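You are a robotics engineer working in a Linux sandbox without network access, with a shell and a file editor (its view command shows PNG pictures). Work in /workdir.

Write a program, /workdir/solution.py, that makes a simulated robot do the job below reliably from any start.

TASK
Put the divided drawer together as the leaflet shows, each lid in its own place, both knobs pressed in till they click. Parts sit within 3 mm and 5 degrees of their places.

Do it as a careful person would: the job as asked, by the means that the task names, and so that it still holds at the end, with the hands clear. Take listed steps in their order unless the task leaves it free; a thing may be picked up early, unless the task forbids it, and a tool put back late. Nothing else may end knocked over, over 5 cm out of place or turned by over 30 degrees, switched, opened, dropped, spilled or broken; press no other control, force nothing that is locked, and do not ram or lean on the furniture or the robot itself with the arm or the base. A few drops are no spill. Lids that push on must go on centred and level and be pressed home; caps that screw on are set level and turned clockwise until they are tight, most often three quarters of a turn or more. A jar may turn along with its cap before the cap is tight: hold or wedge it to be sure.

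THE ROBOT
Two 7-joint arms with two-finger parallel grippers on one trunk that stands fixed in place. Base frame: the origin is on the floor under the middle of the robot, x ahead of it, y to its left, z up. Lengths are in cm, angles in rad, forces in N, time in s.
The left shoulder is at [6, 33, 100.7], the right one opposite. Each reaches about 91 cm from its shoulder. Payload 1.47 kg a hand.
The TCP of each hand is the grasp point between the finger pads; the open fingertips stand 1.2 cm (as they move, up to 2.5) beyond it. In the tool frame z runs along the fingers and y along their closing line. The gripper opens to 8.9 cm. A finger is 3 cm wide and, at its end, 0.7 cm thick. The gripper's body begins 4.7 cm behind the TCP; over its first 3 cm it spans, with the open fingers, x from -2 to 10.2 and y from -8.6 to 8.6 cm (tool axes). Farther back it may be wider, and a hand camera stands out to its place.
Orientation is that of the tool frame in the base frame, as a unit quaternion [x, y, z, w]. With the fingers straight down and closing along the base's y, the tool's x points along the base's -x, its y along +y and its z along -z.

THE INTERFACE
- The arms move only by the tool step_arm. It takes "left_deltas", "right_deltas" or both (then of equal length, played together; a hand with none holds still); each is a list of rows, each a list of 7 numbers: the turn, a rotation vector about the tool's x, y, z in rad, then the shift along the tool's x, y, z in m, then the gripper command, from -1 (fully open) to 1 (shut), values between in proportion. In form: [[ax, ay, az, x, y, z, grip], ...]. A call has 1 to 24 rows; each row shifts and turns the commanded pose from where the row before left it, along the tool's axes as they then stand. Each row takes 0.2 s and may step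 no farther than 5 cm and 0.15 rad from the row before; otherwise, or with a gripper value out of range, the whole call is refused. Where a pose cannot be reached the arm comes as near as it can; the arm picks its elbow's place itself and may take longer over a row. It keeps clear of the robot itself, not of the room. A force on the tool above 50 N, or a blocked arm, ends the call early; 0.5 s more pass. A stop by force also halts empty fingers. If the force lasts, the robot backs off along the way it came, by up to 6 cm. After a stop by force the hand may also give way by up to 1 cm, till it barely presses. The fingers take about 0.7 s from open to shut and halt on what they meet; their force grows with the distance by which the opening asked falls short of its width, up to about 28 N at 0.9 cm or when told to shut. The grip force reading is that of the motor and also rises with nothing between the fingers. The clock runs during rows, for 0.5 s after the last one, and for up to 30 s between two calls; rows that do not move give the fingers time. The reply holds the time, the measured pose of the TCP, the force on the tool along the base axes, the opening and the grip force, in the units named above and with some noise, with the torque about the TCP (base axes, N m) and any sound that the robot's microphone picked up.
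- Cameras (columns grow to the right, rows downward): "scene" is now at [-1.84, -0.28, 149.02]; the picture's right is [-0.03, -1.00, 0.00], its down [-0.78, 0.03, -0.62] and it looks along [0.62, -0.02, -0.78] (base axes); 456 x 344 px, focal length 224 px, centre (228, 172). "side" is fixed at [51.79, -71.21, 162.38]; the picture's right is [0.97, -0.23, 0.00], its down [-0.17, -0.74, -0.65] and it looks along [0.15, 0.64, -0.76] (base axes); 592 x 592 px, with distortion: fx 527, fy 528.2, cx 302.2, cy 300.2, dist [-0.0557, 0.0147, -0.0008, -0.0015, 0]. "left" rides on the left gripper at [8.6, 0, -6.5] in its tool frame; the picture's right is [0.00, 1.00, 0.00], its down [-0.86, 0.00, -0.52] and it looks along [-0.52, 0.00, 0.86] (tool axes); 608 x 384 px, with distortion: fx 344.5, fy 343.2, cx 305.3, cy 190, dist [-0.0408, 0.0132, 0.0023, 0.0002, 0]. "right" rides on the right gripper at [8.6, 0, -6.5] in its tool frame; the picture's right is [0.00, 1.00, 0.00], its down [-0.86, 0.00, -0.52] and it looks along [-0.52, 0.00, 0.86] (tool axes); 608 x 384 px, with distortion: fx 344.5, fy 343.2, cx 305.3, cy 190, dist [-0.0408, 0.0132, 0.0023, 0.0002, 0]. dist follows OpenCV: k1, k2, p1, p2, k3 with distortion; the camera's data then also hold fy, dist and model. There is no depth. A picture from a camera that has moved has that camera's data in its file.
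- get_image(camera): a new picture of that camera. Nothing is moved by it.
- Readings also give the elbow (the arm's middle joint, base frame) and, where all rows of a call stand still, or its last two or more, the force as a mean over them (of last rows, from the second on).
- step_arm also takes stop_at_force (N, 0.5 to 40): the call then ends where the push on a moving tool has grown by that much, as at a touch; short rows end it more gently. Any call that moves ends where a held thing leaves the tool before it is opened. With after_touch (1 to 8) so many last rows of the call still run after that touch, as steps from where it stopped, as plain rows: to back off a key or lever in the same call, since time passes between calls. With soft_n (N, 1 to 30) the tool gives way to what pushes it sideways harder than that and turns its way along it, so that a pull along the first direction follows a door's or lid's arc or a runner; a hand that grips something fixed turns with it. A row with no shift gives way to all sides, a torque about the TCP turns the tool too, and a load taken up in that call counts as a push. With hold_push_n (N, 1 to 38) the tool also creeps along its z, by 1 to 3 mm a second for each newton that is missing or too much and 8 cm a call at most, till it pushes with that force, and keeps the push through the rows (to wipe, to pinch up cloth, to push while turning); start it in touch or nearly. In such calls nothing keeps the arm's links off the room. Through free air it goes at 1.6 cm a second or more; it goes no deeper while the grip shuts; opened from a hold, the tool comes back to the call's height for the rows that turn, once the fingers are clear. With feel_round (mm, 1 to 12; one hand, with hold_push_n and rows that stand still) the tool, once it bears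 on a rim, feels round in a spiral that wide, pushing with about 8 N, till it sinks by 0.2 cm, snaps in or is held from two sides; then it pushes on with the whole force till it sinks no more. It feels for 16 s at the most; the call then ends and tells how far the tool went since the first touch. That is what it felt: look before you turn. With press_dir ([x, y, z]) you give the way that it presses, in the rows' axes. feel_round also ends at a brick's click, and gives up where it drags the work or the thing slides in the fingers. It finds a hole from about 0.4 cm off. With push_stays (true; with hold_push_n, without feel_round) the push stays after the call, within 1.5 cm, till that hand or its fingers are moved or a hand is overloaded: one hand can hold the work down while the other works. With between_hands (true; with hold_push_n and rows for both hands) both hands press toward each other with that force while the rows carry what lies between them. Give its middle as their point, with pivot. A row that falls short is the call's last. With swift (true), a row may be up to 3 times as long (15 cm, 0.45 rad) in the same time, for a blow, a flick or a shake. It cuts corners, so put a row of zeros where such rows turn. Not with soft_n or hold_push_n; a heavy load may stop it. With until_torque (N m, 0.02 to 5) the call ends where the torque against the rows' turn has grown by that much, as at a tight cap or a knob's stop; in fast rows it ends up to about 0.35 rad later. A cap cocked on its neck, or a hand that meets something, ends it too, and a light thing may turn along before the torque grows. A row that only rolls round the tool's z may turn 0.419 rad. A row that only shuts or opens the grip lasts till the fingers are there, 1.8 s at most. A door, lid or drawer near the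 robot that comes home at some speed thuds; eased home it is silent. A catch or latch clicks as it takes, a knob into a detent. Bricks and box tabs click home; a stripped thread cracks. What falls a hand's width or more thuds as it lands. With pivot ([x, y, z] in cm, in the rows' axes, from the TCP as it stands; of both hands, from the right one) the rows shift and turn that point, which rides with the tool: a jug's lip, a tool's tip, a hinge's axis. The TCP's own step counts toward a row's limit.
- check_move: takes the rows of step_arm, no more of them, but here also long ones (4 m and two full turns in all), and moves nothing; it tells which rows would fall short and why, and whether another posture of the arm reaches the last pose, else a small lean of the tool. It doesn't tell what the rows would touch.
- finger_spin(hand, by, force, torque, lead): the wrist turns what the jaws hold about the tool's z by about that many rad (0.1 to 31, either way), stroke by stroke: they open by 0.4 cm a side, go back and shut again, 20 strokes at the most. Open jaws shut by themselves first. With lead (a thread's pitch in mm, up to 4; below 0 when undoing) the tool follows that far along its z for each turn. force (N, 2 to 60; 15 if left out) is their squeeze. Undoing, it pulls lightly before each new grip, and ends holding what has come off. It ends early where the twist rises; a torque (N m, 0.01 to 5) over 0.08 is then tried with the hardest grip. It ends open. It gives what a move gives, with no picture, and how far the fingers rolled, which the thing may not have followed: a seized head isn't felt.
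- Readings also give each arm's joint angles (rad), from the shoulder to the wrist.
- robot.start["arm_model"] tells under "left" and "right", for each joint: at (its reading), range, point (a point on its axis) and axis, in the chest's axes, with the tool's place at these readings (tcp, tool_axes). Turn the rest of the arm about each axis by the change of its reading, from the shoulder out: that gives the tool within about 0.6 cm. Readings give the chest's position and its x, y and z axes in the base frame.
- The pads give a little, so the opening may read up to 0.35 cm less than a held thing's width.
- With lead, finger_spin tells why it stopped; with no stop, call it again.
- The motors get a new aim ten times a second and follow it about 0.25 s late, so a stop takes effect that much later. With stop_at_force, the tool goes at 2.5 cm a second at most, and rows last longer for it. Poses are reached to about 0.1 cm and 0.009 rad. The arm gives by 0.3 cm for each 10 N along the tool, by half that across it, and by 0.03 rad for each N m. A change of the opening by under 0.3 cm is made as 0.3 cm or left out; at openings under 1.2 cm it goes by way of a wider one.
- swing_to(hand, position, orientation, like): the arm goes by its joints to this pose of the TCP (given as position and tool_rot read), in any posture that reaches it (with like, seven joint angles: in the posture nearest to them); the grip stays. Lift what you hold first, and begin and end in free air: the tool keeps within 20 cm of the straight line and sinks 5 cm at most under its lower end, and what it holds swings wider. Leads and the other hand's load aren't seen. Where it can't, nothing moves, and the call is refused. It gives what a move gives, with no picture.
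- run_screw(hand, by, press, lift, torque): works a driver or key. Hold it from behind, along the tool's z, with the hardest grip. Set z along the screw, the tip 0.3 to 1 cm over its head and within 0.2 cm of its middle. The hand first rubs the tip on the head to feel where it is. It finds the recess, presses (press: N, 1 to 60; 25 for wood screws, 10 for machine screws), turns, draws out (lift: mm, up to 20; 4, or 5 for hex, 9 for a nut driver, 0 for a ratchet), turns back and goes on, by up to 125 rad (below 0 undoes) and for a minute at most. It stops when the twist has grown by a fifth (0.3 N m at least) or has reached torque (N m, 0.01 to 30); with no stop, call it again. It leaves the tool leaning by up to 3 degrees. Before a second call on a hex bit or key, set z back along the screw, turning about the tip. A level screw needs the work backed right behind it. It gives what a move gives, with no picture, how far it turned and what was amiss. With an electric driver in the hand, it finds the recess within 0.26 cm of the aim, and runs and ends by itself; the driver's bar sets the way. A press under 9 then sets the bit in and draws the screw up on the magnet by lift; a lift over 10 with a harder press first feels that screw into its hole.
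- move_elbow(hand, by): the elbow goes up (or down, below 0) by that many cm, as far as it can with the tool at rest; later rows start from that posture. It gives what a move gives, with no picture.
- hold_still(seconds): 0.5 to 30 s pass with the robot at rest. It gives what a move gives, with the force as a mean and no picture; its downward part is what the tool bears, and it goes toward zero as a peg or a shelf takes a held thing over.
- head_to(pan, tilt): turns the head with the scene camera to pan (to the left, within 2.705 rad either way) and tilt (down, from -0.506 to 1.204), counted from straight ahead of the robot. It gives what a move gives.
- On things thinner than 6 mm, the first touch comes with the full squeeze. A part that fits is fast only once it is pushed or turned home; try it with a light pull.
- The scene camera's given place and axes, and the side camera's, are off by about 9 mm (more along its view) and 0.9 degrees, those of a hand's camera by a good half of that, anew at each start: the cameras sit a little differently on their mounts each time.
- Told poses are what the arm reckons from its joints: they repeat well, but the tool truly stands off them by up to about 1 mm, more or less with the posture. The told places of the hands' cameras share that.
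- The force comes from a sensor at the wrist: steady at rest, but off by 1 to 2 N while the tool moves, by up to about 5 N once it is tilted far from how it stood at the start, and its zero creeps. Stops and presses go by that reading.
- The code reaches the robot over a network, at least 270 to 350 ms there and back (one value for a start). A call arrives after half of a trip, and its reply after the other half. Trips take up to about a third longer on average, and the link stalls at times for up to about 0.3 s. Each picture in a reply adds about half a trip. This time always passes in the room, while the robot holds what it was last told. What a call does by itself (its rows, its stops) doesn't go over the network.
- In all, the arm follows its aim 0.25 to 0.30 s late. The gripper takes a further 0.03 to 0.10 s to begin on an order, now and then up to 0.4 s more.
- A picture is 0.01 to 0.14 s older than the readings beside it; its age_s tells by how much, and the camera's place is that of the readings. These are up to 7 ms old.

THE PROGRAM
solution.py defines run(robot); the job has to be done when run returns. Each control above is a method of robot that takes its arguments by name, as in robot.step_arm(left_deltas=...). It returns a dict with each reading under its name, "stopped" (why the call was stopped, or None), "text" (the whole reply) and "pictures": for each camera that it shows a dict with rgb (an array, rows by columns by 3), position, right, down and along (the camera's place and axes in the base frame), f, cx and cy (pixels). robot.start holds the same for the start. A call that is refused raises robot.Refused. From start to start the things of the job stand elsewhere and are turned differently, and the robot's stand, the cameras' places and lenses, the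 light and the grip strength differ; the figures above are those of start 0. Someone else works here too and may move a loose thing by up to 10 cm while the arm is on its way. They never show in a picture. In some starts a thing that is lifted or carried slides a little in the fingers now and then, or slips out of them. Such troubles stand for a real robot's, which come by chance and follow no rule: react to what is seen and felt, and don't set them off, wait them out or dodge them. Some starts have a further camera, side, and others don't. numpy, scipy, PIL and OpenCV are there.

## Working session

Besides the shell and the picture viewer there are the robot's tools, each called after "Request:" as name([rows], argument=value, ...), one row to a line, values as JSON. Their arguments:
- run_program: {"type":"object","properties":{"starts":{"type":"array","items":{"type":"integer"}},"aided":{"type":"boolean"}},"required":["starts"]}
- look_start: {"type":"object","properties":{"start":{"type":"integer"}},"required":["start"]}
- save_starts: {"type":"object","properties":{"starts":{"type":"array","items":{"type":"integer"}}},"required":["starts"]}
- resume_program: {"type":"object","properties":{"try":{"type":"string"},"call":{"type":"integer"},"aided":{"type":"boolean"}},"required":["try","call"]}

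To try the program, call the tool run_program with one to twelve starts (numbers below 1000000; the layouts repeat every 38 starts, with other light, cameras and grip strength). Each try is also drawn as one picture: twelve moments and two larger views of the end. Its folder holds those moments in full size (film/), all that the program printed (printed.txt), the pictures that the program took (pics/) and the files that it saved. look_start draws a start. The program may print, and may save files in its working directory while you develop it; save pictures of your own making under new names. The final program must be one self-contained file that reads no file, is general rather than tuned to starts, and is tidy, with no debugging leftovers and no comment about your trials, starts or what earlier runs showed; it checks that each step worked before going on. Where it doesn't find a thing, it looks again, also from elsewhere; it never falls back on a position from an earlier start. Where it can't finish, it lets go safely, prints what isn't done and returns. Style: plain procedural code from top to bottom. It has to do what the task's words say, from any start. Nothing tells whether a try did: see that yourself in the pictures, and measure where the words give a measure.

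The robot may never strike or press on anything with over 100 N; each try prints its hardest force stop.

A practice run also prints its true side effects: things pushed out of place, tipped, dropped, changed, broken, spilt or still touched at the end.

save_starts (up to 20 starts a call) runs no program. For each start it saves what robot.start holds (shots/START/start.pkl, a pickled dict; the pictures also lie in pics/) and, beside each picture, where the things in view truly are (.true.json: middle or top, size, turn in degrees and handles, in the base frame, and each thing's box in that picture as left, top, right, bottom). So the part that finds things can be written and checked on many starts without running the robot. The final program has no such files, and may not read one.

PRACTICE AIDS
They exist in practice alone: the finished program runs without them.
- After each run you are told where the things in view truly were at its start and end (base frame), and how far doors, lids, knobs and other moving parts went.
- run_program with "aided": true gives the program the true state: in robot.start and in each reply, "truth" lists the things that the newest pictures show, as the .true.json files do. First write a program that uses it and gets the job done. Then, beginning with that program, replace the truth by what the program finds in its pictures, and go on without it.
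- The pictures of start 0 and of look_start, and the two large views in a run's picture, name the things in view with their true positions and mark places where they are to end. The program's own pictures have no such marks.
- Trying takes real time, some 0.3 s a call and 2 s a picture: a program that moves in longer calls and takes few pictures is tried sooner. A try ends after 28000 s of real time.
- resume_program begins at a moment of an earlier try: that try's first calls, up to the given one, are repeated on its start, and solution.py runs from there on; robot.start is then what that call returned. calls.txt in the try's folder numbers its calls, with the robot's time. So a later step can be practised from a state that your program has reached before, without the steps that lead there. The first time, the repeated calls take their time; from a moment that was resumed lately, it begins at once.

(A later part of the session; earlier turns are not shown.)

```bash
cd /workdir; cat src/10_geometry.py src/20_models.py
```

```text
"""Puts the divided drawer together as its leaflet shows.

Every part is known by a solid model. The hand cameras are calibrated on the racks, and the
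models' edges are fitted to their pictures to find the parts on the table, in the fingers and in
the drawer. The joints are then closed by touch, and each is checked before the next step.
Lengths are in cm; poses are 4 x 4 matrices in the base frame unless said otherwise.
"""
import itertools
import types

import cv2
import numpy as np
from scipy.spatial import ConvexHull
from scipy.spatial.transform import Rotation


# ---------------------------------------------------------------- poses

def rotation(vector):
    angle = np.linalg.norm(vector)
    if angle < 1e-12:
        return np.eye(3)
    x, y, z = np.asarray(vector) / angle
    k = np.array([[0, -z, y], [z, 0, -x], [-y, x, 0]])
    return np.eye(3) + np.sin(angle) * k + (1 - np.cos(angle)) * k @ k


def rotation_vector(matrix):
    return Rotation.from_matrix(matrix[:3, :3]).as_rotvec()


def pose(matrix, position):
    result = np.eye(4)
    result[:3, :3] = matrix
    result[:3, 3] = position
    return result


def shift(x=0.0, y=0.0, z=0.0):
    return pose(np.eye(3), [x, y, z])


def turn(x=0.0, y=0.0, z=0.0):
    """The turn by a rotation vector given in degrees."""
    return pose(rotation(np.radians([x, y, z])), 0)


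def inverse(T):
    return pose(T[:3, :3].T, -T[:3, :3].T @ T[:3, 3])


def apply(T, points):
    return np.asarray(points, float) @ T[:3, :3].T + T[:3, 3]


def from_twist(twist):
    return pose(rotation(twist[3:]), twist[:3])


def to_twist(T):
    return np.r_[T[:3, 3], rotation_vector(T)]


def heading(T):
    return np.degrees(np.arctan2(T[1, 0], T[0, 0]))


def wrap(angle, period=360.0):
    return (angle + period / 2) % period - period / 2


def distance(A, B):
    return np.linalg.norm(A[:3, 3] - B[:3, 3])


def angle_between(A, B):
    return np.degrees(np.linalg.norm(rotation_vector(inverse(A) @ B)))


def between(A, B, share):
    return pose(A[:3, :3] @ rotation(share * rotation_vector(inverse(A) @ B)),
                A[:3, 3] + share * (B[:3, 3] - A[:3, 3]))


# ---------------------------------------------------------------- solids made of convex pieces

MOST_FACES = 14


def box(xs, ys, zs):
    return np.array(list(itertools.product(xs, ys, zs)), float)


def faces_of(corners):
    """Rows (normal, offset) that are negative inside the piece, padded to one length."""
    faces = []
    for face in ConvexHull(corners).equations:
        if not any(np.abs(face - other).max() < 1e-5 for other in faces):
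            faces.append(face)
    return np.array(faces + [[0, 0, 0, -1e3]] * (MOST_FACES - len(faces)))


def depth_inside(faces, points):
    """How far each point lies inside the union of the pieces; below zero, about how far outside."""
    return -(faces[..., :3] @ points.T + faces[..., 3:]).max(1).min(0)


def solid(pieces, spacing=0.22, plain=()):
    """The pieces' faces, and points with tangents along the true edges of their union.

    Pieces in `plain` hide things and stand in the way, but give no edges.
    """
    faces = np.array([faces_of(piece) for piece in list(pieces) + list(plain)])
    points, tangents, edges = [np.zeros((0, 3))], [np.zeros((0, 3))], [np.zeros(0, int)]
    ring = np.radians(np.arange(3, 360, 10))
    for corners, own in zip(pieces, faces):
        touching = np.abs(corners @ own[:, :3].T + own[:, 3]) < 1e-5
        for i, j in itertools.combinations(range(len(corners)), 2):
            length = np.linalg.norm(corners[j] - corners[i])
            if (touching[i] & touching[j]).sum() < 2 or length < 0.29:
                continue
            tangent = (corners[j] - corners[i]) / length
            count = max(2, int(round(length / spacing)))
            along = corners[i] + np.outer(np.linspace(0.13, length - 0.13, count), tangent)
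            normal = own[touching[i] & touching[j]][0, :3]
            around = 0.02 * (np.outer(np.cos(ring), normal) + np.outer(np.sin(ring), np.cross(tangent, normal)))
            filled = (depth_inside(faces, (along[:, None] + around).reshape(-1, 3)) > 0).reshape(count, -1).sum(1)
            along = along[(np.abs(filled - 18) > 2) & (filled < 34)]
            points.append(along)
            tangents.append(np.tile(tangent, (len(along), 1)))
            edges.append(np.full(len(along), len(edges)))
    points, tangents, edges = np.vstack(points), np.vstack(tangents), np.concatenate(edges)
    _, first = np.unique(np.round(points, 2) + 0.0, axis=0, return_index=True)
    first.sort()
    corners = np.vstack(list(pieces) + list(plain))
    return dict(pieces=list(pieces) + list(plain), faces=faces, points=points[first], tangents=tangents[first],
                edges=edges[first], corners=corners, low=corners.min(0), high=corners.max(0))


# ---------------------------------------------------------------- the parts
# A board's frame has x along it, y across it and z up from the middle of its foot. The drawer's
# frame is the bottom's: x from the front to the back, y to the left, z up from the table.

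PITCH = 5.2
INNER_WIDTH, INNER_DEPTH = 25.4, 15.0
FLOOR, WALL_TOP, DIVIDER_HEIGHT = 1.0, 7.0, 4.0
WALL, FRONT_WALL, DIVIDER = 1.1, 1.8, 0.6
GROOVE, GROOVE_DEPTH = 0.7, 0.4
BOTTOM_HALF = (8.05, 13.15)
MIDDLE = -0.55
COLUMNS = PITCH * np.array([-1.5, -0.5, 0.5, 1.5])
ROWS = PITCH * np.array([-0.5, 0.5])
TAIL_TOP = 6.1
HOLE_HEIGHT = 3.7
LID_HALF, LID_PLUG, LID_TOP, PEG_TOP, PEG = 2.55, 0.7, 1.1, 2.6, 1.3
KNOB, KNOB_HEAD, KNOB_END, KNOB_TIP = 2.6, -1.82, -2.55, 1.15


def lands(start, end, cuts, width):
    """The stretches between cuts of the given width."""
    marks = [start] + [c + s * width / 2 for c in cuts for s in (-1, 1)] + [end]
    return list(zip(marks[::2], marks[1::2]))


def prism(outline, zs):
    return np.array([(x, y, z) for x, y in outline for z in zs], float)


def upright(outline, ys):
    return np.array([(x, y, z) for x, z in outline for y in ys], float)


def dovetail(root, length, neck, tip, z_full, z_end, chamfer=0.12):
    """A sliding tail whose end at z_end is chamfered; length is signed along x."""
    sign, up = np.sign(length), np.sign(z_end - z_full)
    full = [(root, -neck / 2), (root, neck / 2), (root + length, -tip / 2), (root + length, tip / 2)]
    small = [(x - sign * chamfer * (x != root), y - np.sign(y) * chamfer) for x, y in full]
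    return [prism(full, (z_full, z_end - 0.3 * up)), np.r_[prism(full, [z_end - 0.3 * up]), prism(small, [z_end])]]


def bottom_model():
    x, y = BOTTOM_HALF
    tongue = np.r_[box((-x, x), (-y + 0.15, y - 0.15), (0.5, FLOOR)), box((-x, x), (-y, y), (0.6, FLOOR - 0.1))]
    return solid([box((-x, x), (-y + 0.5, y - 0.5), (0, 0.5)), tongue])


def side_model(inward):
    """x counts from the middle of the drawer's inside; the grooves open toward y = inward."""
    front, rear, slot = -INNER_DEPTH / 2, 9.8, INNER_DEPTH / 2 + WALL / 2
    outer, face = -WALL / 2, WALL / 2
    deep, shallow, zs = face - 0.53, face - GROOVE_DEPTH, (FLOOR + 0.04, WALL_TOP)
    pieces = [box((front, rear), (outer, deep), (0, WALL_TOP)), box((front, rear), (deep, face), (0, 0.46)),
              prism([(slot + 0.5, deep), (slot + 0.34, face), (rear, face), (rear, deep)], zs),
              prism([(slot - 0.5, deep), (slot - 0.34, face), (ROWS[1] + GROOVE / 2, face),
                     (ROWS[1] + GROOVE / 2, deep)], zs)]
    pieces += [box(xs, (deep, face), zs) for xs in lands(front, rear, ROWS, GROOVE)[:2]]
    pieces += [box((x - GROOVE / 2, x + GROOVE / 2), (deep, shallow), zs) for x in ROWS]
    pieces += dovetail(front, -0.9, 0.6, 1.0, FLOOR, TAIL_TOP)
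    return solid([piece * [1, inward, 1] for piece in pieces])


def back_model():
    half, zs, floor = INNER_WIDTH / 2 - 0.03, (0, WALL_TOP - FLOOR), WALL / 2 - GROOVE_DEPTH
    pieces = [box((-half, half), (-WALL / 2, floor), zs)]
    pieces += [box(xs, (floor, WALL / 2), zs) for xs in lands(-half, half, COLUMNS, GROOVE)]
    for sign in (-1, 1):
        pieces += dovetail(sign * half, sign * 0.53, 0.6, 0.88, zs[1], 0)
    return solid(pieces)


def front_model():
    half, slot, face = 14.88, (INNER_WIDTH + WALL) / 2, FRONT_WALL / 2
    deep, floor, stop = face - 0.93, face - GROOVE_DEPTH, TAIL_TOP + 0.05
    inner = COLUMNS[-1] + GROOVE / 2
    pieces = [box((-half, half), (-face, deep), (0, WALL_TOP)), box((-inner, inner), (deep, floor), (0, WALL_TOP)),
              box((-inner, inner), (floor, face), (0, FLOOR))]
    pieces += [box(xs, (floor, face), (FLOOR, WALL_TOP)) for xs in lands(-half, half, COLUMNS, GROOVE)[1:-1]]
    for sign in (-1, 1):
        ends = [prism([(inner, deep), (inner, face), (slot - 0.35, face), (slot - 0.56, deep)], (0, stop)),
                prism([(half, deep), (half, face), (slot + 0.35, face), (slot + 0.56, deep)], (0, stop)),
                box((inner, half), (deep, face), (stop, WALL_TOP))]
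        pieces += [piece * [sign, 1, 1] for piece in ends]
    return solid(pieces)


def divider_model(length, cuts, slots_up):
    c, top, middle, half = 0.15, DIVIDER_HEIGHT, DIVIDER_HEIGHT / 2 - 0.05, length / 2
    outlines = [[(-half + c, 0), (half - c, 0), (half, c), (half, middle), (-half, middle), (-half, c)]]
    outlines += [[(a, middle), (b, middle), (b, top - c), (b - c, top), (a + c, top), (a, top - c)]
                 for a, b in lands(-half, half, cuts, GROOVE)]
    if not slots_up:
        outlines = [[(x, top - z) for x, z in outline] for outline in outlines]
    return solid([upright(outline, (-DIVIDER / 2, DIVIDER / 2)) for outline in outlines])


def round_piece(radii, zs):
    around = np.radians(np.arange(0, 360, 30))
    return np.array([(r * np.cos(a), r * np.sin(a), z) for r, z in zip(radii, zs) for a in around])


def lid_model():
    square = (-LID_HALF, LID_HALF)
    plug = np.r_[box((-2.0, 2.0), (-2.0, 2.0), [0]), box((-2.2, 2.2), (-2.2, 2.2), (0.25, LID_PLUG))]
    return solid([box(square, square, (LID_PLUG, LID_TOP))],
                 plain=[plug, round_piece((PEG / 2, PEG / 2), (LID_TOP, PEG_TOP))])


def rack_model(slots, half):
    """slots: (y, thickness) of the boards, which stand on the plate between blocks."""
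    low, high = min(slots)[0] - 2.15, max(slots)[0] + 2.15
    marks = [low] + sorted(y + s * (t / 2 + 0.05) for y, t in slots for s in (-1, 1)) + [high]
    blocks = [box((s * (half - 1.8), s * half), ys, (0.4, 2.0)) for s in (-1, 1) for ys in zip(marks[::2], marks[1::2])]
    return solid([box((-half, half), (low, high), (0, 0.4))] + blocks)


def knob_model():
    """Turned about x, which points along the peg from the shoulder. It is seen by its silhouette."""
    profile = np.array([(KNOB_END, 0.7), (-2.4, 1.08), (-2.1, 1.3), (-1.55, 1.3), (-1.2, 0.9), (-0.75, 0.7), (0, 0.9),
                        (0.01, 0.4), (0.85, 0.4), (KNOB_TIP, 0.25)])
    pairs = list(zip(profile, profile[1:]))
    model = solid([], plain=[apply(turn(y=90), round_piece((a[1], b[1]), (a[0], b[0]))) for a, b in pairs])
    ring = np.radians(np.arange(0, 360, 5))
    ring = np.c_[np.ones(len(ring)), np.cos(ring), np.sin(ring)]
    rings = [(a + share * (b - a), (b - a) / np.linalg.norm(b - a)) for a, b in pairs for share in (0.15, 0.5, 0.85)]
    model["points"] = np.vstack([ring * [x, r, r] for (x, r), _ in rings])
    model["normals"] = np.vstack([ring * [-dr, dx, dx] for _, (dx, dr) in rings])
    model["edges"] = np.arange(len(model["points"])) // (3 * len(ring))
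    return model


def holder_model():
    return solid([box((0, 1.8), (-4.55, 4.55), (0, 4.5)), box((1.8, 3.5), (-4.55, 4.55), (0, 0.7))])


def leaflet_model():
    return solid([apply(turn(y=30), box((0, 0.05), (-21, 21), (0, 29.7)))])


def fingertip(opening):
    """How far the fingertips stand beyond the TCP."""
    return np.sqrt(5.5 ** 2 - (opening / 2 - 0.9) ** 2) - 3.0


def gripper_model(opening):
    """In the tool's frame. Its points cover the surface, to measure the room around it."""
    tip, y = fingertip(opening), opening / 2
    pad = np.r_[box((-1.55, 1.55), (y, y + 0.75), [tip]), box((-1.55, 1.55), (y, y + 1.3), [tip - 3.7])]
    knuckle = np.r_[box((-2, 2), (y + 0.1, y + 1.6), [tip - 3.7]), box((-2, 2), (y + 0.1, y + 3.6), [tip - 6]),
                    box((-2, 2), (0, y + 4.1), [-7.5])]
    trunk = [box((-4, 4), (-6.5, 6.5), (-16, -7.5)), box((4, 10.4), (-4.8, 4.8), (-12, -4.7)),
             box((-5.5, 5.5), (-5.5, 5.5), (-30, -16))]
    fingers = [piece * [1, sign, 1] for piece in (pad, knuckle) for sign in (-1, 1)]
    model = solid([], plain=fingers + trunk)
    model["fingers"] = solid([], plain=[piece + [0.15, 0, 0.1] for piece in fingers])
    model["points"] = np.unique([a + share * (b - a) for piece in model["pieces"]
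                                 for a, b in itertools.combinations(piece, 2) for share in (0, 0.5, 1)], axis=0)
    return model
```

```bash
cd /workdir; cat src/30_vision.py
```

```text
# ---------------------------------------------------------------- fitting models to pictures
# A body is a dict: its pose T in its parent's frame (a body, a hand's name or None) and a model.

CAMERA_MOUNT = pose(np.array([[0, 1, 0], [-0.8557, 0, -0.5175], [-0.5175, 0, 0.8557]]).T, [8.6, 0, -6.5])


def body(name, model, T, parent=None):
    return dict(name=name, model=model, T=T, parent=parent)


def chain(thing):
    """The thing and the bodies that it rides on, and the hand (or None) that they all hang on."""
    links = []
    while isinstance(thing, dict):
        links.append(thing)
        thing = thing["parent"]
    return links, thing


def place_of(thing, hands=None):
    links, hand = chain(thing)
    T = hands[hand] if hand else np.eye(4)
    for link in reversed(links):
        T = T @ link["T"]
    return T


def make_view(picture, mount, hands, hand=None, hiding=()):
    """A picture made ready for fitting. `mount` is the correction of its camera's told pose."""
    axes = np.array([picture["right"], picture["down"], picture["along"]], float).T
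    told = pose(Rotation.from_matrix(axes).as_matrix(), picture["position"])
    smooth = cv2.GaussianBlur(picture["rgb"].astype(np.float32), (0, 0), 0.8)
    grey = smooth.mean(2, keepdims=True)
    colour = np.concatenate([grey, smooth[..., :1] - smooth[..., 2:], smooth[..., 1:2] - grey], 2)
    colour[..., 1] *= 0.6
    slopes = [cv2.Sobel(colour, cv2.CV_32F, *order, ksize=3, scale=1 / 8) for order in ((1, 0), (0, 1))]
    noise = np.median(np.linalg.norm(slopes[0], axis=2))
    return dict(rgb=picture["rgb"], slopes=slopes, noise=max(noise, 0.5), told=told, hand=hand, hands=hands,
                mount=mount, error=dict(body("error", None, np.eye(4)), rest=np.eye(4)), hiding=list(hiding),
                focal=np.array([picture["f"], picture.get("fy", picture["f"])]),
                centre=np.array([picture["cx"], picture["cy"]]) - 0.5,
                dist=np.array(picture.get("dist", np.zeros(5)), float))


def camera_of(view):
    return view["told"] @ view["error"]["T"] @ view["mount"]["T"]


def seen_place(view, thing):
    """The thing's pose in the camera's frame. What the camera's own hand holds shares its error."""
    if view["hand"] and chain(thing)[1] == view["hand"]:
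        return inverse(view["told"] @ view["mount"]["T"]) @ place_of(thing, view["hands"])
    return inverse(camera_of(view)) @ place_of(thing, view["hands"])


def project(view, points):
    """Pixels of points given in the camera's frame."""
    xy = np.clip(points[..., :2] / np.maximum(points[..., 2:], 0.5), -1.6, 1.6)
    x, y = xy[..., 0], xy[..., 1]
    k1, k2, p1, p2, k3 = view["dist"]
    r2 = x * x + y * y
    gain = 1 + r2 * (k1 + r2 * (k2 + r2 * k3))
    bent = np.stack([x * gain + 2 * p1 * x * y + p2 * (r2 + 2 * x * x),
                     y * gain + p1 * (r2 + 2 * y * y) + 2 * p2 * x * y], -1)
    return bent * view["focal"] + view["centre"]


def in_picture(view, pixels, margin=3):
    height, width = view["rgb"].shape[:2]
    return ((pixels >= margin) & (pixels <= [width - 1 - margin, height - 1 - margin])).all(-1)


def sample(image, pixels):
    flat = pixels.reshape(-1, 2).astype(np.float32)
    flat = np.r_[flat, np.zeros((-len(flat) % 1024, 2), np.float32)].reshape(-1, 1024, 2)
    values = cv2.remap(image, flat, None, cv2.INTER_LINEAR).reshape(-1, *image.shape[2:])
    return values[:pixels.size // 2].reshape(pixels.shape[:-1] + image.shape[2:])


def crosses(faces, eye, points):
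    """Whether the line from each point to the eye runs through one of the convex pieces."""
    near = (faces[..., :3] @ points.T + faces[..., 3:] + 0.004).astype(np.float32)
    far = (faces[..., :3] @ eye + faces[..., 3] + 0.004).astype(np.float32)[..., None]
    share = near / np.where(near == far, 1e-9, near - far)
    enters = np.where(near > 0, np.where(far > 0, 2, share), 0).max(1)
    leaves = np.where((near <= 0) & (far > 0), share, 1).min(1)
    return (enters < leaves).any(0)


def hidden(view, points, things):
    """Which points (camera frame) lie behind any of the things."""
    result = np.zeros(len(points), bool)
    for thing in list(things) + view["hiding"]:
        model, back = thing["model"], inverse(seen_place(view, thing))
        local = apply(back, points)
        bounds = np.c_[np.r_[np.eye(3), -np.eye(3)], np.r_[-model["high"], model["low"]] - 0.01]
        open_ = np.flatnonzero(~result & crosses(bounds[None], back[:3, 3], local))
        if len(open_):
            result[open_] = crosses(model["faces"], back[:3, 3], local[open_])
    return result


def edge_points(view, thing, things, step=4.0):
    """The thing's edge points that the camera sees, about `step` pixels apart: indices, pixels, normals."""
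    model, T = thing["model"], seen_place(view, thing)
    points = apply(T, model["points"])
    pixels = project(view, points)
    rounded = "normals" in model
    if rounded:
        normals, rays = model["normals"] @ T[:3, :3].T, points / np.linalg.norm(points, axis=1, keepdims=True)
    tangents = np.cross(normals, rays) if rounded else model["tangents"] @ T[:3, :3].T
    along = project(view, points + 0.02 * tangents) - pixels
    scale = np.linalg.norm(along, axis=1) / 0.02
    if rounded:
        chosen = np.abs((normals * rays).sum(1)) < 0.07
    else:
        chosen = np.arange(len(points)) % np.clip(np.round(step / (0.22 * scale + 1e-6)), 1, 6) == 0
    index = np.flatnonzero(chosen & (points[:, 2] > 2) & in_picture(view, pixels)
                           & (scale * points[:, 2] > 0.2 * view["focal"][0]))
    index = index[~hidden(view, points[index], things)]
    return index, pixels[index], along[index][:, ::-1] * [1, -1] / (0.02 * scale[index, None])


def edge_strength(view, pixels, normals):
    """The picture's slope across edges with the given normals, less what runs the wrong way."""
    gx, gy = (sample(slope, pixels) for slope in view["slopes"])
    across = np.linalg.norm(gx * normals[..., :1] + gy * normals[..., 1:], axis=-1)
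    lengthwise = np.linalg.norm(gx * normals[..., 1:] - gy * normals[..., :1], axis=-1)
    return across, lengthwise


def find_edges(view, pixels, normals, reach):
    """The three likeliest edges on each normal: offsets in pixels, and weights from 0 to 1."""
    offsets = np.arange(-np.ceil(reach) - 1, np.ceil(reach) + 1.1, 1.0)
    beside = normals[:, None, None, ::-1] * [1, -1] * np.array([-1.0, 0.0, 1.0])[:, None]
    spots = pixels[:, None, None] + normals[:, None, None] * offsets[:, None, None] + beside
    across, lengthwise = (a.mean(2) for a in edge_strength(view, spots, normals[:, None, None]))
    left, middle, right = across[:, :-2], across[:, 1:-1], across[:, 2:]
    peak = (middle > left) & (middle >= right) & (middle > 1.5 * lengthwise[:, 1:-1])
    over = np.maximum(middle / view["noise"] - 2.0, 0)
    weight = peak * over ** 2 / (over ** 2 + 16)
    exact = offsets[1:-1] + 0.5 * (right - left) / np.maximum(2 * middle - left - right, 1e-6) * peak
    best = np.argsort(-weight * np.exp(-0.5 * (exact / reach) ** 2), 1)[:, :3]
    return np.take_along_axis(exact, best, 1), np.take_along_axis(weight, best, 1)


def match(view, targets, things, reach):
    """Candidate picture edges for the seen edge points of each target."""
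    seen = [(thing, *edge_points(view, thing, things)) for thing in targets]
    seen = [entry for entry in seen if len(entry[1])]
    if not seen:
        return []
    all_pixels, all_normals = (np.vstack([entry[k] for entry in seen]) for k in (2, 3))
    matches = []
    for thing, index, pixels, normals in seen:
        gap = all_pixels[None].astype(np.float32) - pixels[:, None].astype(np.float32)
        across = np.abs(gap[..., 0] * normals[:, :1] + gap[..., 1] * normals[:, 1:])
        lengthwise = np.abs(gap[..., 0] * normals[:, 1:] - gap[..., 1] * normals[:, :1])
        crowded = ((across > 0.8) & (across < 3.5) & (lengthwise < 4) & (np.abs(normals @ all_normals.T) > 0.9)).any(1)
        offsets, weights = find_edges(view, pixels, normals, reach)
        edges = thing["model"]["edges"][index]
        trust = np.where(crowded, 0.15, 1.0) / np.sqrt(1 + np.bincount(edges)[edges] / 4)
        matches.append(dict(view=view, thing=thing, index=index, normals=normals, trust=trust, weights=weights,
                            found=(pixels * normals).sum(1)[:, None] + offsets))
    return matches


def match_rows(entry, columns):
    """A match's misses in pixels, and how they change with the twists of the bodies in `columns`."""
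    view, thing, normals = entry["view"], entry["thing"], entry["normals"]
    points = apply(seen_place(view, thing), thing["model"]["points"][entry["index"]])
    misses = entry["found"] - (project(view, points) * normals).sum(1)[:, None]
    pull = np.c_[normals, -(normals * points[:, :2]).sum(1) / points[:, 2]] * view["focal"][0] / points[:, 2:]
    links, hand = chain(thing)
    movers = [(link, seen_place(view, link), 1) for link in links] + [(view["mount"], np.eye(4), -1)]
    if not (hand and hand == view["hand"]):
        movers.append((view["error"], inverse(view["mount"]["T"]), -1))
    rows = np.zeros((len(points), 6 * len(columns)))
    for mover, T, sign in movers:
        if id(mover) in columns:
            local = pull @ T[:3, :3]
            k = 6 * columns[id(mover)]
            rows[:, k:k + 6] = sign * np.c_[local, np.cross(apply(inverse(T), points), local)]
    return misses, rows


def fit(views, targets, things, free, reaches=(6, 3, 2)):
    """Moves the free bodies until the targets' edges lie on the pictures' edges.

    `free` lists (body, spread): how far it may be off along and about its own axes (cm, degrees).
    Each target is left with "support", the share of its seen edges that were found, and "seen".
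    """
    columns = {id(mover): k for k, (mover, _) in enumerate(free)}
    priors = [mover.get("rest", mover["T"]).copy() for mover, _ in free]
    stiffness = np.concatenate([np.maximum(np.r_[s[:3], np.radians(s[3:])], 1e-5) ** -2.0 for _, s in free])
    for reach in reaches:
        matches = [entry for view in views for entry in match(view, targets, things, reach + 1)]
        for width in np.geomspace(0.6 * reach, max(0.25 * reach, 0.6), 4):
            normal = np.diag(stiffness)
            gradient = -stiffness * np.concatenate([to_twist(inverse(prior) @ mover["T"])
                                                    for prior, (mover, _) in zip(priors, free)])
            for entry in matches:
                misses, rows = match_rows(entry, columns)
                likely = entry["weights"] * np.exp(-0.5 * (misses / width) ** 2)
                weights = likely / (likely.sum(1, keepdims=True) + 0.15) * entry["trust"][:, None] / 0.5 ** 2
                normal += rows.T @ (rows * weights.sum(1)[:, None])
                gradient += rows.T @ (weights * misses).sum(1)
            for (mover, _), twist in zip(free, np.linalg.solve(normal, gradient).reshape(-1, 6)):
                mover["T"] = mover["T"] @ from_twist(twist)
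    for thing in targets:
        own = [entry for entry in matches if entry["thing"] is thing]
        hits = [((np.abs(match_rows(entry, {})[0]) < 1.2) & (entry["weights"] > 0.1)).any(1) for entry in own]
        thing["seen"] = sum(len(hit) for hit in hits)
        thing["support"] = sum(hit.sum() for hit in hits) / max(thing["seen"], 1)
    spreads = np.sqrt(np.diag(np.linalg.inv(normal))).reshape(-1, 6)
    for (mover, _), spread in zip(free, spreads):
        mover["spread"] = np.r_[spread[:3], np.degrees(spread[3:])]
    return matches


# ---------------------------------------------------------------- searching pictures

def grid(xs, ys, z, step):
    x, y = np.meshgrid(np.arange(xs[0], xs[1] + 0.01, step), np.arange(ys[0], ys[1] + 0.01, step))
    return np.c_[x.ravel(), y.ravel(), np.full(x.size, z)]


def around(point, radius, z, step):
    return grid((point[0] - radius, point[0] + radius), (point[1] - radius, point[1] + radius), z, step)


def pixels_of(view, points):
    return project(view, apply(inverse(camera_of(view)), points))


def wood_mask(view):
    """What is warmer in colour, or much brighter, than the grey mat."""
    smooth = cv2.GaussianBlur(view["rgb"].astype(np.float32), (0, 0), 1.2) + 8
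    warmth = np.log(smooth[..., 0] / smooth[..., 2])
    grey = warmth < np.percentile(warmth[::4, ::4], 30)
    return ((warmth > np.median(warmth[grey]) + 0.15) | (smooth[..., 0] > 235)).astype(np.float32)


def covered_mask(view, things):
    """What the given things, the fingers and the picture's border hide."""
    mask = np.zeros(view["rgb"].shape[:2], np.float32)
    for thing in list(things) + view["hiding"]:
        T = seen_place(view, thing)
        for piece in thing["model"]["pieces"]:
            corners = apply(T, piece)
            if corners[:, 2].min() > 0.5:
                cv2.fillConvexPoly(mask, cv2.convexHull(np.round(project(view, corners)).astype(np.int32)), 1.0)
    return cv2.dilate(mask, np.ones((3, 3), np.uint8))


def face_outline(model, T=np.eye(4), count=12):
    """Points and tangents round the top of the model's bounds, as it stands at T, and points on that face."""
    corners = apply(T, np.vstack(model["pieces"][:model.get("main")]))
    low, high = corners.min(0), corners.max(0)
    middle, half = np.r_[(low[:2] + high[:2]) / 2, high[2]], (high - low) / 2 * [1, 1, 0]
    points, tangents = [], []
    for along, across in ((0, 1), (1, 0)):
        shares = np.linspace(-0.85, 0.85, int(np.clip(count * half[along] / half.max(), 3, count)))
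        for sign in (-1, 1):
            points.append(middle + np.outer(shares, np.eye(3)[along] * half) + sign * np.eye(3)[across] * half)
            tangents.append(np.tile(np.eye(3)[along], (len(shares), 1)))
    inset = np.maximum(half - 0.7, 0)
    return np.vstack(points), np.vstack(tangents), middle + inset * [[0, 0, 0], [1, 1, 0], [-1, -1, 0], [1, -1, 0], [-1, 1, 0]]


def search(view, outlines, spots, yaws, known=(), count=1, apart=3.0):
    """The best poses, as (score from 0 to 1, pose), of wooden faces laid at each spot at each yaw."""
    points, tangents, inside = (np.vstack(part) for part in zip(*outlines))
    seen = 1 - covered_mask(view, known)
    bare = seen * (1 - wood_mask(view))
    found = []
    spots = spots[in_picture(view, pixels_of(view, spots), -20)]
    for yaw in yaws:
        T, left = turn(z=yaw), spots
        for point in apply(T, inside):
            left = left[sample(bare, pixels_of(view, left + point)) < 0.9] if len(left) else left
        left = left[sample(seen, pixels_of(view, left[:, None] + apply(T, points))).mean(1) > 0.55] if len(left) else left
        if not len(left):
            continue
        pixels = pixels_of(view, left[:, None] + apply(T, points))
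        along = pixels_of(view, left[:, None] + apply(T, points + 0.1 * tangents)) - pixels
        along /= np.linalg.norm(along, axis=2, keepdims=True) + 1e-9
        across, lengthwise = edge_strength(view, pixels, along[..., ::-1] * [1, -1])
        weights = sample(seen, pixels)
        scores = (np.clip((across - lengthwise) / (5 * view["noise"]), 0, 1) * weights).sum(1) / (
            0.8 * weights.sum(1) + 0.2 * len(points))
        found += [(scores[k], shift(*left[k]) @ T) for k in np.argsort(-scores)[:60 * count]]
    best = []
    for score, T in sorted(found, key=lambda entry: -entry[0]):
        if len(best) < count and all(distance(T, other) > apart for _, other in best):
            best.append((score, T))
    return best
```

```bash
cd /workdir; cat src/40_arms.py src/50_survey.py
```

```text
# ---------------------------------------------------------------- the arms

HANDS = ("left", "right")
SHOULDERS = dict(left=np.array([6, 33, 100.7]), right=np.array([6, -33, 100.7]))
POSTURE = [0.5, 0.1, -0.3, 1.7, 0, 1, 0]
DOWN = turn(x=180)
OPEN = 8.86
CAMERA_LEAN = 31.15
TABLE = 74.0

job = types.SimpleNamespace()


class Setback(Exception):
    """A step went wrong; it may be tried again after a new look."""


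def tool(hand):
    return pose(Rotation.from_quat(job.reading[hand + "_tool_rot"]).as_matrix(), job.reading[hand + "_position"])


def tools():
    return {hand: tool(hand) for hand in HANDS}


def opening(hand):
    return job.reading[hand + "_gripper_width"]


def force(hand):
    return np.array(job.reading.get(hand + "_mean force", job.reading[hand + "_ft_force"]))


def place(thing):
    return place_of(thing, tools())


def pointing(yaw=0.0, tilt=0.0):
    """The fingers point down, the camera stands toward `yaw`, and the tips swing toward it by `tilt`."""
    return turn(z=yaw) @ turn(y=-tilt) @ DOWN


def bearing(hand, point):
    offset = np.asarray(point) - SHOULDERS[hand]
    return np.degrees(np.arctan2(offset[1], offset[0]))


def facing(T):
    """The yaw of a tool pose, as `pointing` counts it."""
    return heading(T @ turn(z=90)) + 90


def roll(hand, T):
    """About how far the last joint stands from the middle of its range, in degrees."""
    return wrap(facing(T) - bearing(hand, apply(T, [0, 0, -24.7])))


def reach_left(hand, T):
    """How much farther the arm could stretch at this pose of the tool; below 0 it is out of reach."""
    wrist = inverse(T)[:3] @ np.r_[SHOULDERS[hand], 1] - [0, 0, -24.7]
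    span = np.hypot(np.hypot(wrist[0], wrist[1]) - 7.6, wrist[2])
    return min(65.7 - span, span - 14, (150 - abs(roll(hand, T))) / 3)


def gripper_at(width):
    key = round(2 * width) / 2
    if key not in job.grippers:
        job.grippers[key] = gripper_model(key)
    return job.grippers[key]


def gap(model, T, things):
    """About the least distance between a model at T and the things; below 0 they overlap."""
    least = 5.0
    for thing in things:
        other, relative = thing["model"], inverse(T) @ place(thing)
        for a, b, M in ((model, other, relative), (other, model, inverse(relative))):
            points = apply(M, np.r_[b["corners"], b["points"][::2]])
            points = points[((points > a["low"] - least) & (points < a["high"] + least)).all(1)]
            if len(points):
                least = min(least, -depth_inside(a["faces"], points).max())
    return least


def room(T, width, but=()):
    """The gap between the gripper at T and the table or what stands on it."""
    model = gripper_at(width)
    standing = [thing for thing in job.things.values() if not chain(thing)[1] and all(thing is not b for b in but)]
    return min(gap(model, T, standing), apply(T, model["corners"])[:, 2].min() - TABLE)


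def line(start, end, pace):
    count = int(np.ceil(max(distance(start, end) / pace, angle_between(start, end) / min(7.0, 6 * pace), 1e-6)))
    return [between(start, end, (k + 1) / count) for k in range(count)]


def play(hand, poses, rest=0, **options):
    """Leads the tool from where it is through the poses. Tells why it was stopped, if it was."""
    poses = [tool(hand)] + list(poses)
    twists = [to_twist(inverse(a) @ b) for a, b in zip(poses, poses[1:])] + [np.zeros(6)] * rest
    rows = [[*map(float, twist[3:]), *map(float, twist[:3] / 100), job.grips[hand]] for twist in twists]
    for first in range(0, len(rows), 24):
        job.reading = job.robot.step_arm(**{hand + "_deltas": rows[first:first + 24]}, **options)
        if job.reading["stopped"]:
            return job.reading["stopped"]
    return None


def move(hand, *targets, pace=3.5, rest=0, **options):
    """Straight lines through the targets, `pace` cm a row."""
    starts = (tool(hand),) + targets
    return play(hand, [T for a, b in zip(starts, targets) for T in line(a, b, pace)], rest, **options)


def go(hand, *targets, **options):
    """A move through free air, which must arrive."""
    for _ in range(3):
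        stopped = move(hand, *targets, **options)
        if stopped:
            raise Setback(f"the {hand} arm was stopped: {stopped}")
        targets = targets[-1:]
        if distance(tool(hand), targets[0]) < 0.5 and angle_between(tool(hand), targets[0]) < 1.5:
            return
    raise Setback(f"the {hand} arm does not get there")


def set_opening(hand, width):
    job.grips[hand] = float(np.clip(1 - 2 * width / OPEN, -1, 1))
    play(hand, [], rest=1)


def held_by(hand):
    return next((thing for thing in job.things.values() if thing["parent"] == hand), None)


def lowest(hand, T):
    """The height of the lowest point of the gripper and what it holds, with the tool at T."""
    corners, thing = gripper_at(opening(hand))["corners"], held_by(hand)
    if thing:
        corners = np.r_[corners, apply(thing["T"], thing["model"]["corners"])]
    return apply(T, corners)[:, 2].min()


def lifted(hand, T, height):
    """T raised until all hangs at least `height` over the table, and drawn in if the arm needs that."""
    T = shift(z=max(0, TABLE + height - lowest(hand, T))) @ T
    inward = (SHOULDERS[hand] - T[:3, 3]) * [1, 1, 0]
    for _ in range(12):
        if reach_left(hand, T) > 0.5 or np.linalg.norm(inward) < 45:
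            break
        T = shift(*(inward / np.linalg.norm(inward))) @ T
    return T


def clear_of_leaflet(hand, poses):
    if "leaflet" not in job.things:
        return True
    leaflet, thing = [job.things["leaflet"]], held_by(hand)
    return all(gap(gripper_at(opening(hand)), T, leaflet) > 1 and (not thing or gap(thing["model"], T @ thing["T"], leaflet) > 1)
               for a, b in zip(poses, poses[1:]) for T in line(a, b, 3.0))


def travel(hand, target, height=10.0, rest=2):
    """Goes up, over everything on the table, and down to the target; the other arm makes way."""
    other = HANDS[hand == "left"]
    if job.busy == other:
        park(other)
    job.busy = hand
    start, end = lifted(hand, tool(hand), height), lifted(hand, target, height)
    middle = between(start, end, 0.5)
    halfway = (roll(hand, start) + roll(hand, end)) / 2
    if abs(halfway - roll(hand, middle)) > 60:
        middle = pose(pointing(bearing(hand, middle[:3, 3]) + halfway)[:3, :3], middle[:3, 3])
    middle = lifted(hand, middle, height)
    for back in (0, 6, 12, 20):
        way = [start, shift(x=-back) @ middle, end]
        if clear_of_leaflet(hand, way):
            break
    way = [T for T in way if distance(T, tool(hand)) > 0.3 or angle_between(T, tool(hand)) > 2]
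    if distance(end, target) < 1.5:
        return go(hand, *way, target, rest=rest)
    if way:
        go(hand, *way)
    go(hand, target, pace=1.2, rest=rest, stop_at_force=10)


def parking(hand):
    return shift(32, 1.3 * SHOULDERS[hand][1], 106) @ pointing()


def park(hand):
    job.busy = hand
    travel(hand, parking(hand), rest=0)
    job.busy = None


def unwind(hand):
    """From any posture to the parking place, with the last joint in the middle of its range."""
    T = parking(hand)
    move(hand, shift(z=max(0, T[2, 3] - tool(hand)[2, 3])) @ tool(hand))
    for _ in range(2):
        try:
            job.reading = job.robot.swing_to(hand=hand, position=T[:3, 3].tolist(), like=POSTURE,
                                             orientation=Rotation.from_matrix(T[:3, :3]).as_quat().tolist())
            return
        except job.robot.Refused:
            move(hand, pose(tool(hand)[:3, :3], T[:3, 3]))
    side = np.sign(job.reading[hand + "_joint angles"][6] * SHOULDERS[hand][1])
    go(hand, pose(pointing(90 * side)[:3, :3], T[:3, 3]), T)


# ---------------------------------------------------------------- looking

def look(hand):
    """A picture from the hand's camera, made ready for fitting.

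    The camera's pose is told more finely than the tool's, so the tool's is worked out from it.
    """
    picture = job.robot.get_image(camera=hand)["pictures"][hand]
    fingers = body("fingers", gripper_at(opening(hand))["fingers"], np.eye(4), hand)
    view = make_view(picture, job.mounts[hand], tools(), hand, [fingers])
    job.offsets[hand].append(to_twist(inverse(tool(hand) @ CAMERA_MOUNT) @ view["told"]))
    view["hands"][hand] = view["told"] @ inverse(CAMERA_MOUNT @ from_twist(np.mean(job.offsets[hand], 0)))
    return view


def viewpoint(hand, target, away, yaw=0.0, lean=0.0):
    """A tool pose whose camera looks down at the target from `away` cm, leaning toward the arm if need be.

    With `lean` above 0 the camera looks toward its own side, below 0 toward the fingers' side.
    """
    axis = apply(turn(z=bearing(hand, target)), [0, -1, 0])
    for extra in (0, 8, -8, 16, -16, 24, -24, 32, 40, 48):
        T = turn(*(extra * axis)) @ pointing(yaw, CAMERA_LEAN + lean)
        camera = T @ CAMERA_MOUNT
        T = shift(*(np.asarray(target) - away * camera[:3, 2] - camera[:3, 3])) @ T
        if reach_left(hand, T) > 2 and room(T, opening(hand)) > 2:
            return T
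    return None


def look_at(hand, target, away, yaw=0.0, lean=0.0):
    """A list of one view, or an empty list if the camera cannot get there."""
    T = viewpoint(hand, target, away, yaw, lean)
    if T is None:
        return []
    travel(hand, T)
    return [look(hand)]


def refine(views, targets, free, reaches=(6, 3, 2)):
    """Fits the free bodies; each view may be off by as much as the arm's readings are."""
    errors = [(view["error"], [0.02] * 3 + [0.04] * 3) for view in views[:-1]]
    return fit(views, targets, list(job.things.values()), list(free) + errors, reaches)


# ---------------------------------------------------------------- finding things

RACKS = dict(left=(6.9, [("left side", -9.5, 0), ("long divider 1", -5, 0), ("long divider 2", -0.5, 0),
                         ("back", 4, 180), ("front", 9, 0)]),
             right=(6.05, [("right side", 9, 0)] + [(f"short divider {k + 1}", 4.5 - 4.5 * k, 0) for k in range(4)]))
RACK_FLOOR = 0.6
LID_COLOURS = {"walnut lid": (0.45, 0.7), "maple lid": (0.05, 1.7), "cherry lid": (1.4, 1.0)}
ON_TABLE = [1.0, 1.0, 0.03, 0.1, 0.1, 5.0]


def make_models():
    models = {"bottom": bottom_model(), "left side": side_model(-1), "right side": side_model(1),
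              "back": back_model(), "front": front_model(), "lid": lid_model(), "knob": knob_model(),
              "long divider": divider_model(26.1, COLUMNS, True), "short divider": divider_model(15.7, ROWS, False),
              "holder": holder_model(), "leaflet": leaflet_model()}
    models["lid"]["main"] = models["holder"]["main"] = 1
    return models


def model_for(name):
    return next(model for kind, model in job.models.items() if kind in name)


def add(name, T, parent=None, model=None):
    job.things[name] = body(name, model or model_for(name), T, parent)
    return job.things[name]


def riders(thing):
    return [other for other in job.things.values() if other["parent"] is thing]


def others(*things):
    return [other for other in job.things.values() if all(other is not thing for thing in things)]


def thickness(model):
    return model["high"][1] - model["low"][1]


def rack_outlines(boards):
    return [(points, tangents, inside[:1]) for points, tangents, inside in
            (face_outline(board["model"], board["T"], 7) for board in boards)]


def find_rack(hand):
    """Finds the rack on the hand's side by the tops of its boards, in a view that shows them whole."""
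    half, slots = RACKS[hand]
    rack = add(hand + " rack", np.eye(4), model=rack_model([(y, thickness(model_for(name))) for name, y, _ in slots], half))
    boards = [add(name, shift(0, y, RACK_FLOOR) @ turn(z=yaw), rack) for name, y, yaw in slots]
    for x, y in ((60, 32), (72, 32), (45, 32), (62, 50), (62, 15)):
        target = np.array([x, np.sign(SHOULDERS[hand][1]) * y, TABLE])
        for _ in range(3):
            rack["T"] = np.eye(4)
            found = [(view, *best) for view in look_at(hand, target, 46, lean=4) for best in
                     search(view, rack_outlines(boards), around(target, 26, TABLE, 0.3), np.arange(-6, 7, 1.5))]
            note("rack", hand, target, *[(f[1], tw(f[2])) for f in found])
            if not found or found[0][1] < 0.6:
                break
            view, score, rack["T"] = found[0]
            if (np.abs(rack["T"][:3, 3] - target) < [4, 10, 1]).all() and score > 0.7:
                refine([view], boards, [(rack, [1, 1, 1, 0.5, 0.5, 2])], (5, 3))
                note("  fitted", tw(rack["T"]), [board["support"] for board in boards])
                return
            target = rack["T"][:3, 3]
    raise Setback(f"the {hand} rack was not found")


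def find_leaflet():
    """The leaflet stands behind the racks, where the arms have to keep clear of it."""
    middle = np.mean([job.things[hand + " rack"]["T"][:3, 3] for hand in HANDS], 0)
    model = job.models["leaflet"]
    outline = (model["points"][::12], model["tangents"][::12], np.zeros((0, 3)))
    spots = grid(middle[0] + np.array([6, 32]), middle[1] + np.array([-22, 22]), TABLE, 0.5)
    for pan, tilt in ((0, 0.75), (0.15, 0.6), (-0.15, 0.85)):
        job.reading = job.robot.head_to(pan=pan, tilt=tilt)
        picture = job.robot.get_image(camera="scene")["pictures"]["scene"]
        view = make_view(picture, body("mount", None, np.eye(4)), tools())
        for _, T in search(view, [outline], spots, np.arange(-24, 25, 3), count=3):
            leaflet = body("leaflet", model, T)
            fit([view], [leaflet], [leaflet], [(leaflet, [1, 1, 1, 0.5, 0.5, 2])], (4, 3))
            note("leaflet", _, tw(leaflet["T"]), leaflet["support"])
            if leaflet["support"] > 0.5:
                add("leaflet", leaflet["T"])
                return
    raise Setback("the leaflet was not found")


def calibrate_with(hand, views, view):
    """Adds a view of the hand's rack to those that its camera's mount is fitted to, if it agrees with them."""
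    mount, rack = job.mounts[hand], job.things[hand + " rack"]
    boards, tries = riders(rack), []
    spots, yaws = around(rack["T"][:3, 3], 2.4, rack["T"][2, 3], 0.12), heading(rack["T"]) + np.arange(-1.5, 2, 1)
    for _, T in [(0, rack["T"])] + search(view, rack_outlines(boards), spots, yaws, count=4, apart=0.4):
        view["error"]["T"] = inverse(view["told"]) @ rack["T"] @ inverse(T) @ view["told"]
        fit([view], boards, boards, [(view["error"], [1.0] * 6)], (6, 4, 3))
        tries.append((np.mean([board["support"] for board in boards]), view["error"]["T"]))
    view["support"], view["error"]["T"] = max(tries, key=lambda entry: entry[0])
    note("cal", hand, [t[0] for t in tries], tw(view["error"]["T"]))
    if view["support"] > max([0.6] + [0.82 * other["support"] for other in views]):
        views.append(view)
        rack["rest"] = shift(*rack["T"][:2, 3], TABLE) @ turn(z=heading(rack["T"]))
        free = [(mount, [0.5] * 6), (rack, [2, 2, 0.05, 0.05, 0.05, 2])]
        fit(views, boards, boards, free + [(view["error"], [0.03] * 6) for view in views], (3, 2))


def calibrate(hand):
    """Finds how the camera truly sits on the hand, from views of its rack from several sides."""
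    target, views = apply(job.things[hand + " rack"]["T"], [0, 0, 3]), []
    for away, yaw, lean, aside in ((30, 0, 0, 0), (28, 75, -15, 0), (26, 0, -20, 12), (27, -75, -15, 0), (27, 10, 15, -12),
                                   (28, -10, 5, 12), (26, 45, -5, -4), (32, -20, -10, 0)):
        for view in look_at(hand, target + [0, aside, 0], away, bearing(hand, target) + yaw, lean):
            calibrate_with(hand, views, view)
        if len(views) == 6:
            break
    del job.mounts[hand]["rest"]
    note("mount", hand, tw(job.mounts[hand]["T"]), job.mounts[hand]["spread"], tw(job.things[hand + " rack"]["T"]))
    note("  errors", np.abs([tw(view["error"]["T"]) for view in views]).max(0))
    if len(views) < 3:
        raise Setback(f"the {hand} camera could not be calibrated")


def surroundings(view, thing):
    """The pixels of a ring on the table round the thing, as far as they are in sight."""
    low, high = thing["model"]["low"] - 1.5, thing["model"]["high"] + 1.5
    ring = grid((low[0], high[0]), (low[1], high[1]), 0, 0.4)
    ring = ring[((ring[:, :2] < low[:2] + 0.7) | (ring[:, :2] > high[:2] - 0.7)).any(1)]
    pixels = pixels_of(view, apply(thing["T"], ring))
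    return pixels[sample(1 - covered_mask(view, others(thing)), pixels) > 0.5]


def lid_colour(view, lid, mat):
    """How red and how light the lid is against the mat's pixels."""
    plate = pixels_of(view, apply(lid["T"], box((-1.8, 1.8), (-1.8, 0, 1.8), [LID_TOP])))
    red, green, _ = np.median(sample(view["rgb"], plate), 0) / np.median(sample(view["rgb"], mat), 0)
    return np.array([2.5 * (red - green), green])


def spot_things(view, kind, centre, radius, but=None):
    """Things of a kind that lie on the mat near `centre`, besides those already known; the best first."""
    model, found = model_for(kind), []
    yaws = dict(lid=np.arange(0, 90, 7.5), bottom=np.arange(-90, 90, 2.0), holder=np.arange(-6, 7, 3.0))[kind]
    spots = around(centre, radius, TABLE, 0.25)
    for score, T in search(view, [face_outline(model)], spots, yaws, others(but), 4 if kind == "lid" else 2):
        thing = body(kind, model, T)
        if score > 0.55:
            fit([view], [thing], [thing] + others(but), [(thing, ON_TABLE)], (5, 3, 2))
            ring = surroundings(view, thing)
            mat = ring[sample(wood_mask(view), ring) < 0.5] if len(ring) else ring
            note("spot", kind, round(score, 2), tw(thing["T"]), round(thing["support"], 2), thing["seen"], len(mat), len(ring))
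            if score > 0.7 and thing["support"] > 0.6 and len(mat) > 0.65 * len(ring) + 10:
                thing["colour"] = lid_colour(view, thing, mat)
                found.append(thing)
    return found


def spot_loose(view, centre, radius):
    """Adds the bottom, the knobs' holder and the lids that the view shows and that are not yet known."""
    for kind in ("bottom", "holder"):
        if kind not in job.things:
            job.things.update({kind: thing for thing in spot_things(view, kind, centre, radius)[:1]})
    for lid in spot_things(view, "lid", centre, radius) if len(lids()) < 3 else []:
        job.things[f"lid {len(lids())}"] = lid


def lids():
    return [thing for name, thing in job.things.items() if "lid" in name]


def name_lids():
    """Gives the three woods to the lids that match them best."""
    found = [job.things.pop(name) for name in list(job.things) if "lid" in name]
    note("colours", *[lid["colour"] for lid in found])
    best = min(itertools.permutations(found, 3), key=lambda order: sum(
        np.sum((lid["colour"] - colour) ** 2) for lid, colour in zip(order, LID_COLOURS.values())))
    for lid, name in zip(best, LID_COLOURS):
        lid["name"], job.things[name] = name, lid


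def nearer_hand(point):
    return min(HANDS, key=lambda hand: np.linalg.norm(np.asarray(point) - SHOULDERS[hand]))


def table_views():
    """Looks over the table, a part at a time: yields each view and the point that it is aimed at."""
    left, right = (job.things[hand + " rack"]["T"][:3, 3] for hand in HANDS)
    middle = (left + right) / 2
    targets = [right + [-10, 0, 0], right + [2, -18, 0], right + [2, 16, 0], middle + [-2, 0, 0], middle + [-12, 8, 0],
               middle + [10, 6, 0], left + [-12, 0, 0], left + [0, 16, 0], right + [14, 0, 0]]
    for away, yaw in ((42, 0), (34, 50)):
        for target in targets:
            hand = nearer_hand(target)
            for view in look_at(hand, target, away, yaw):
                yield view, target


def survey():
    for hand in HANDS:
        unwind(hand)
    for hand in HANDS:
        find_rack(hand)
    park("right")
    find_leaflet()
    for hand in HANDS:
        calibrate(hand)
    for view, target in table_views():
        spot_loose(view, target, 22)
        if "bottom" in job.things and "holder" in job.things and len(lids()) >= 3:
            for name, y in (("left knob", 2.6), ("right knob", -2.6)):
                add(name, shift(-0.2, y, 2.97) @ turn(y=-6), job.things["holder"])
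            return name_lids()
    raise Setback("the bottom, the knobs' holder or a lid was not found")
```

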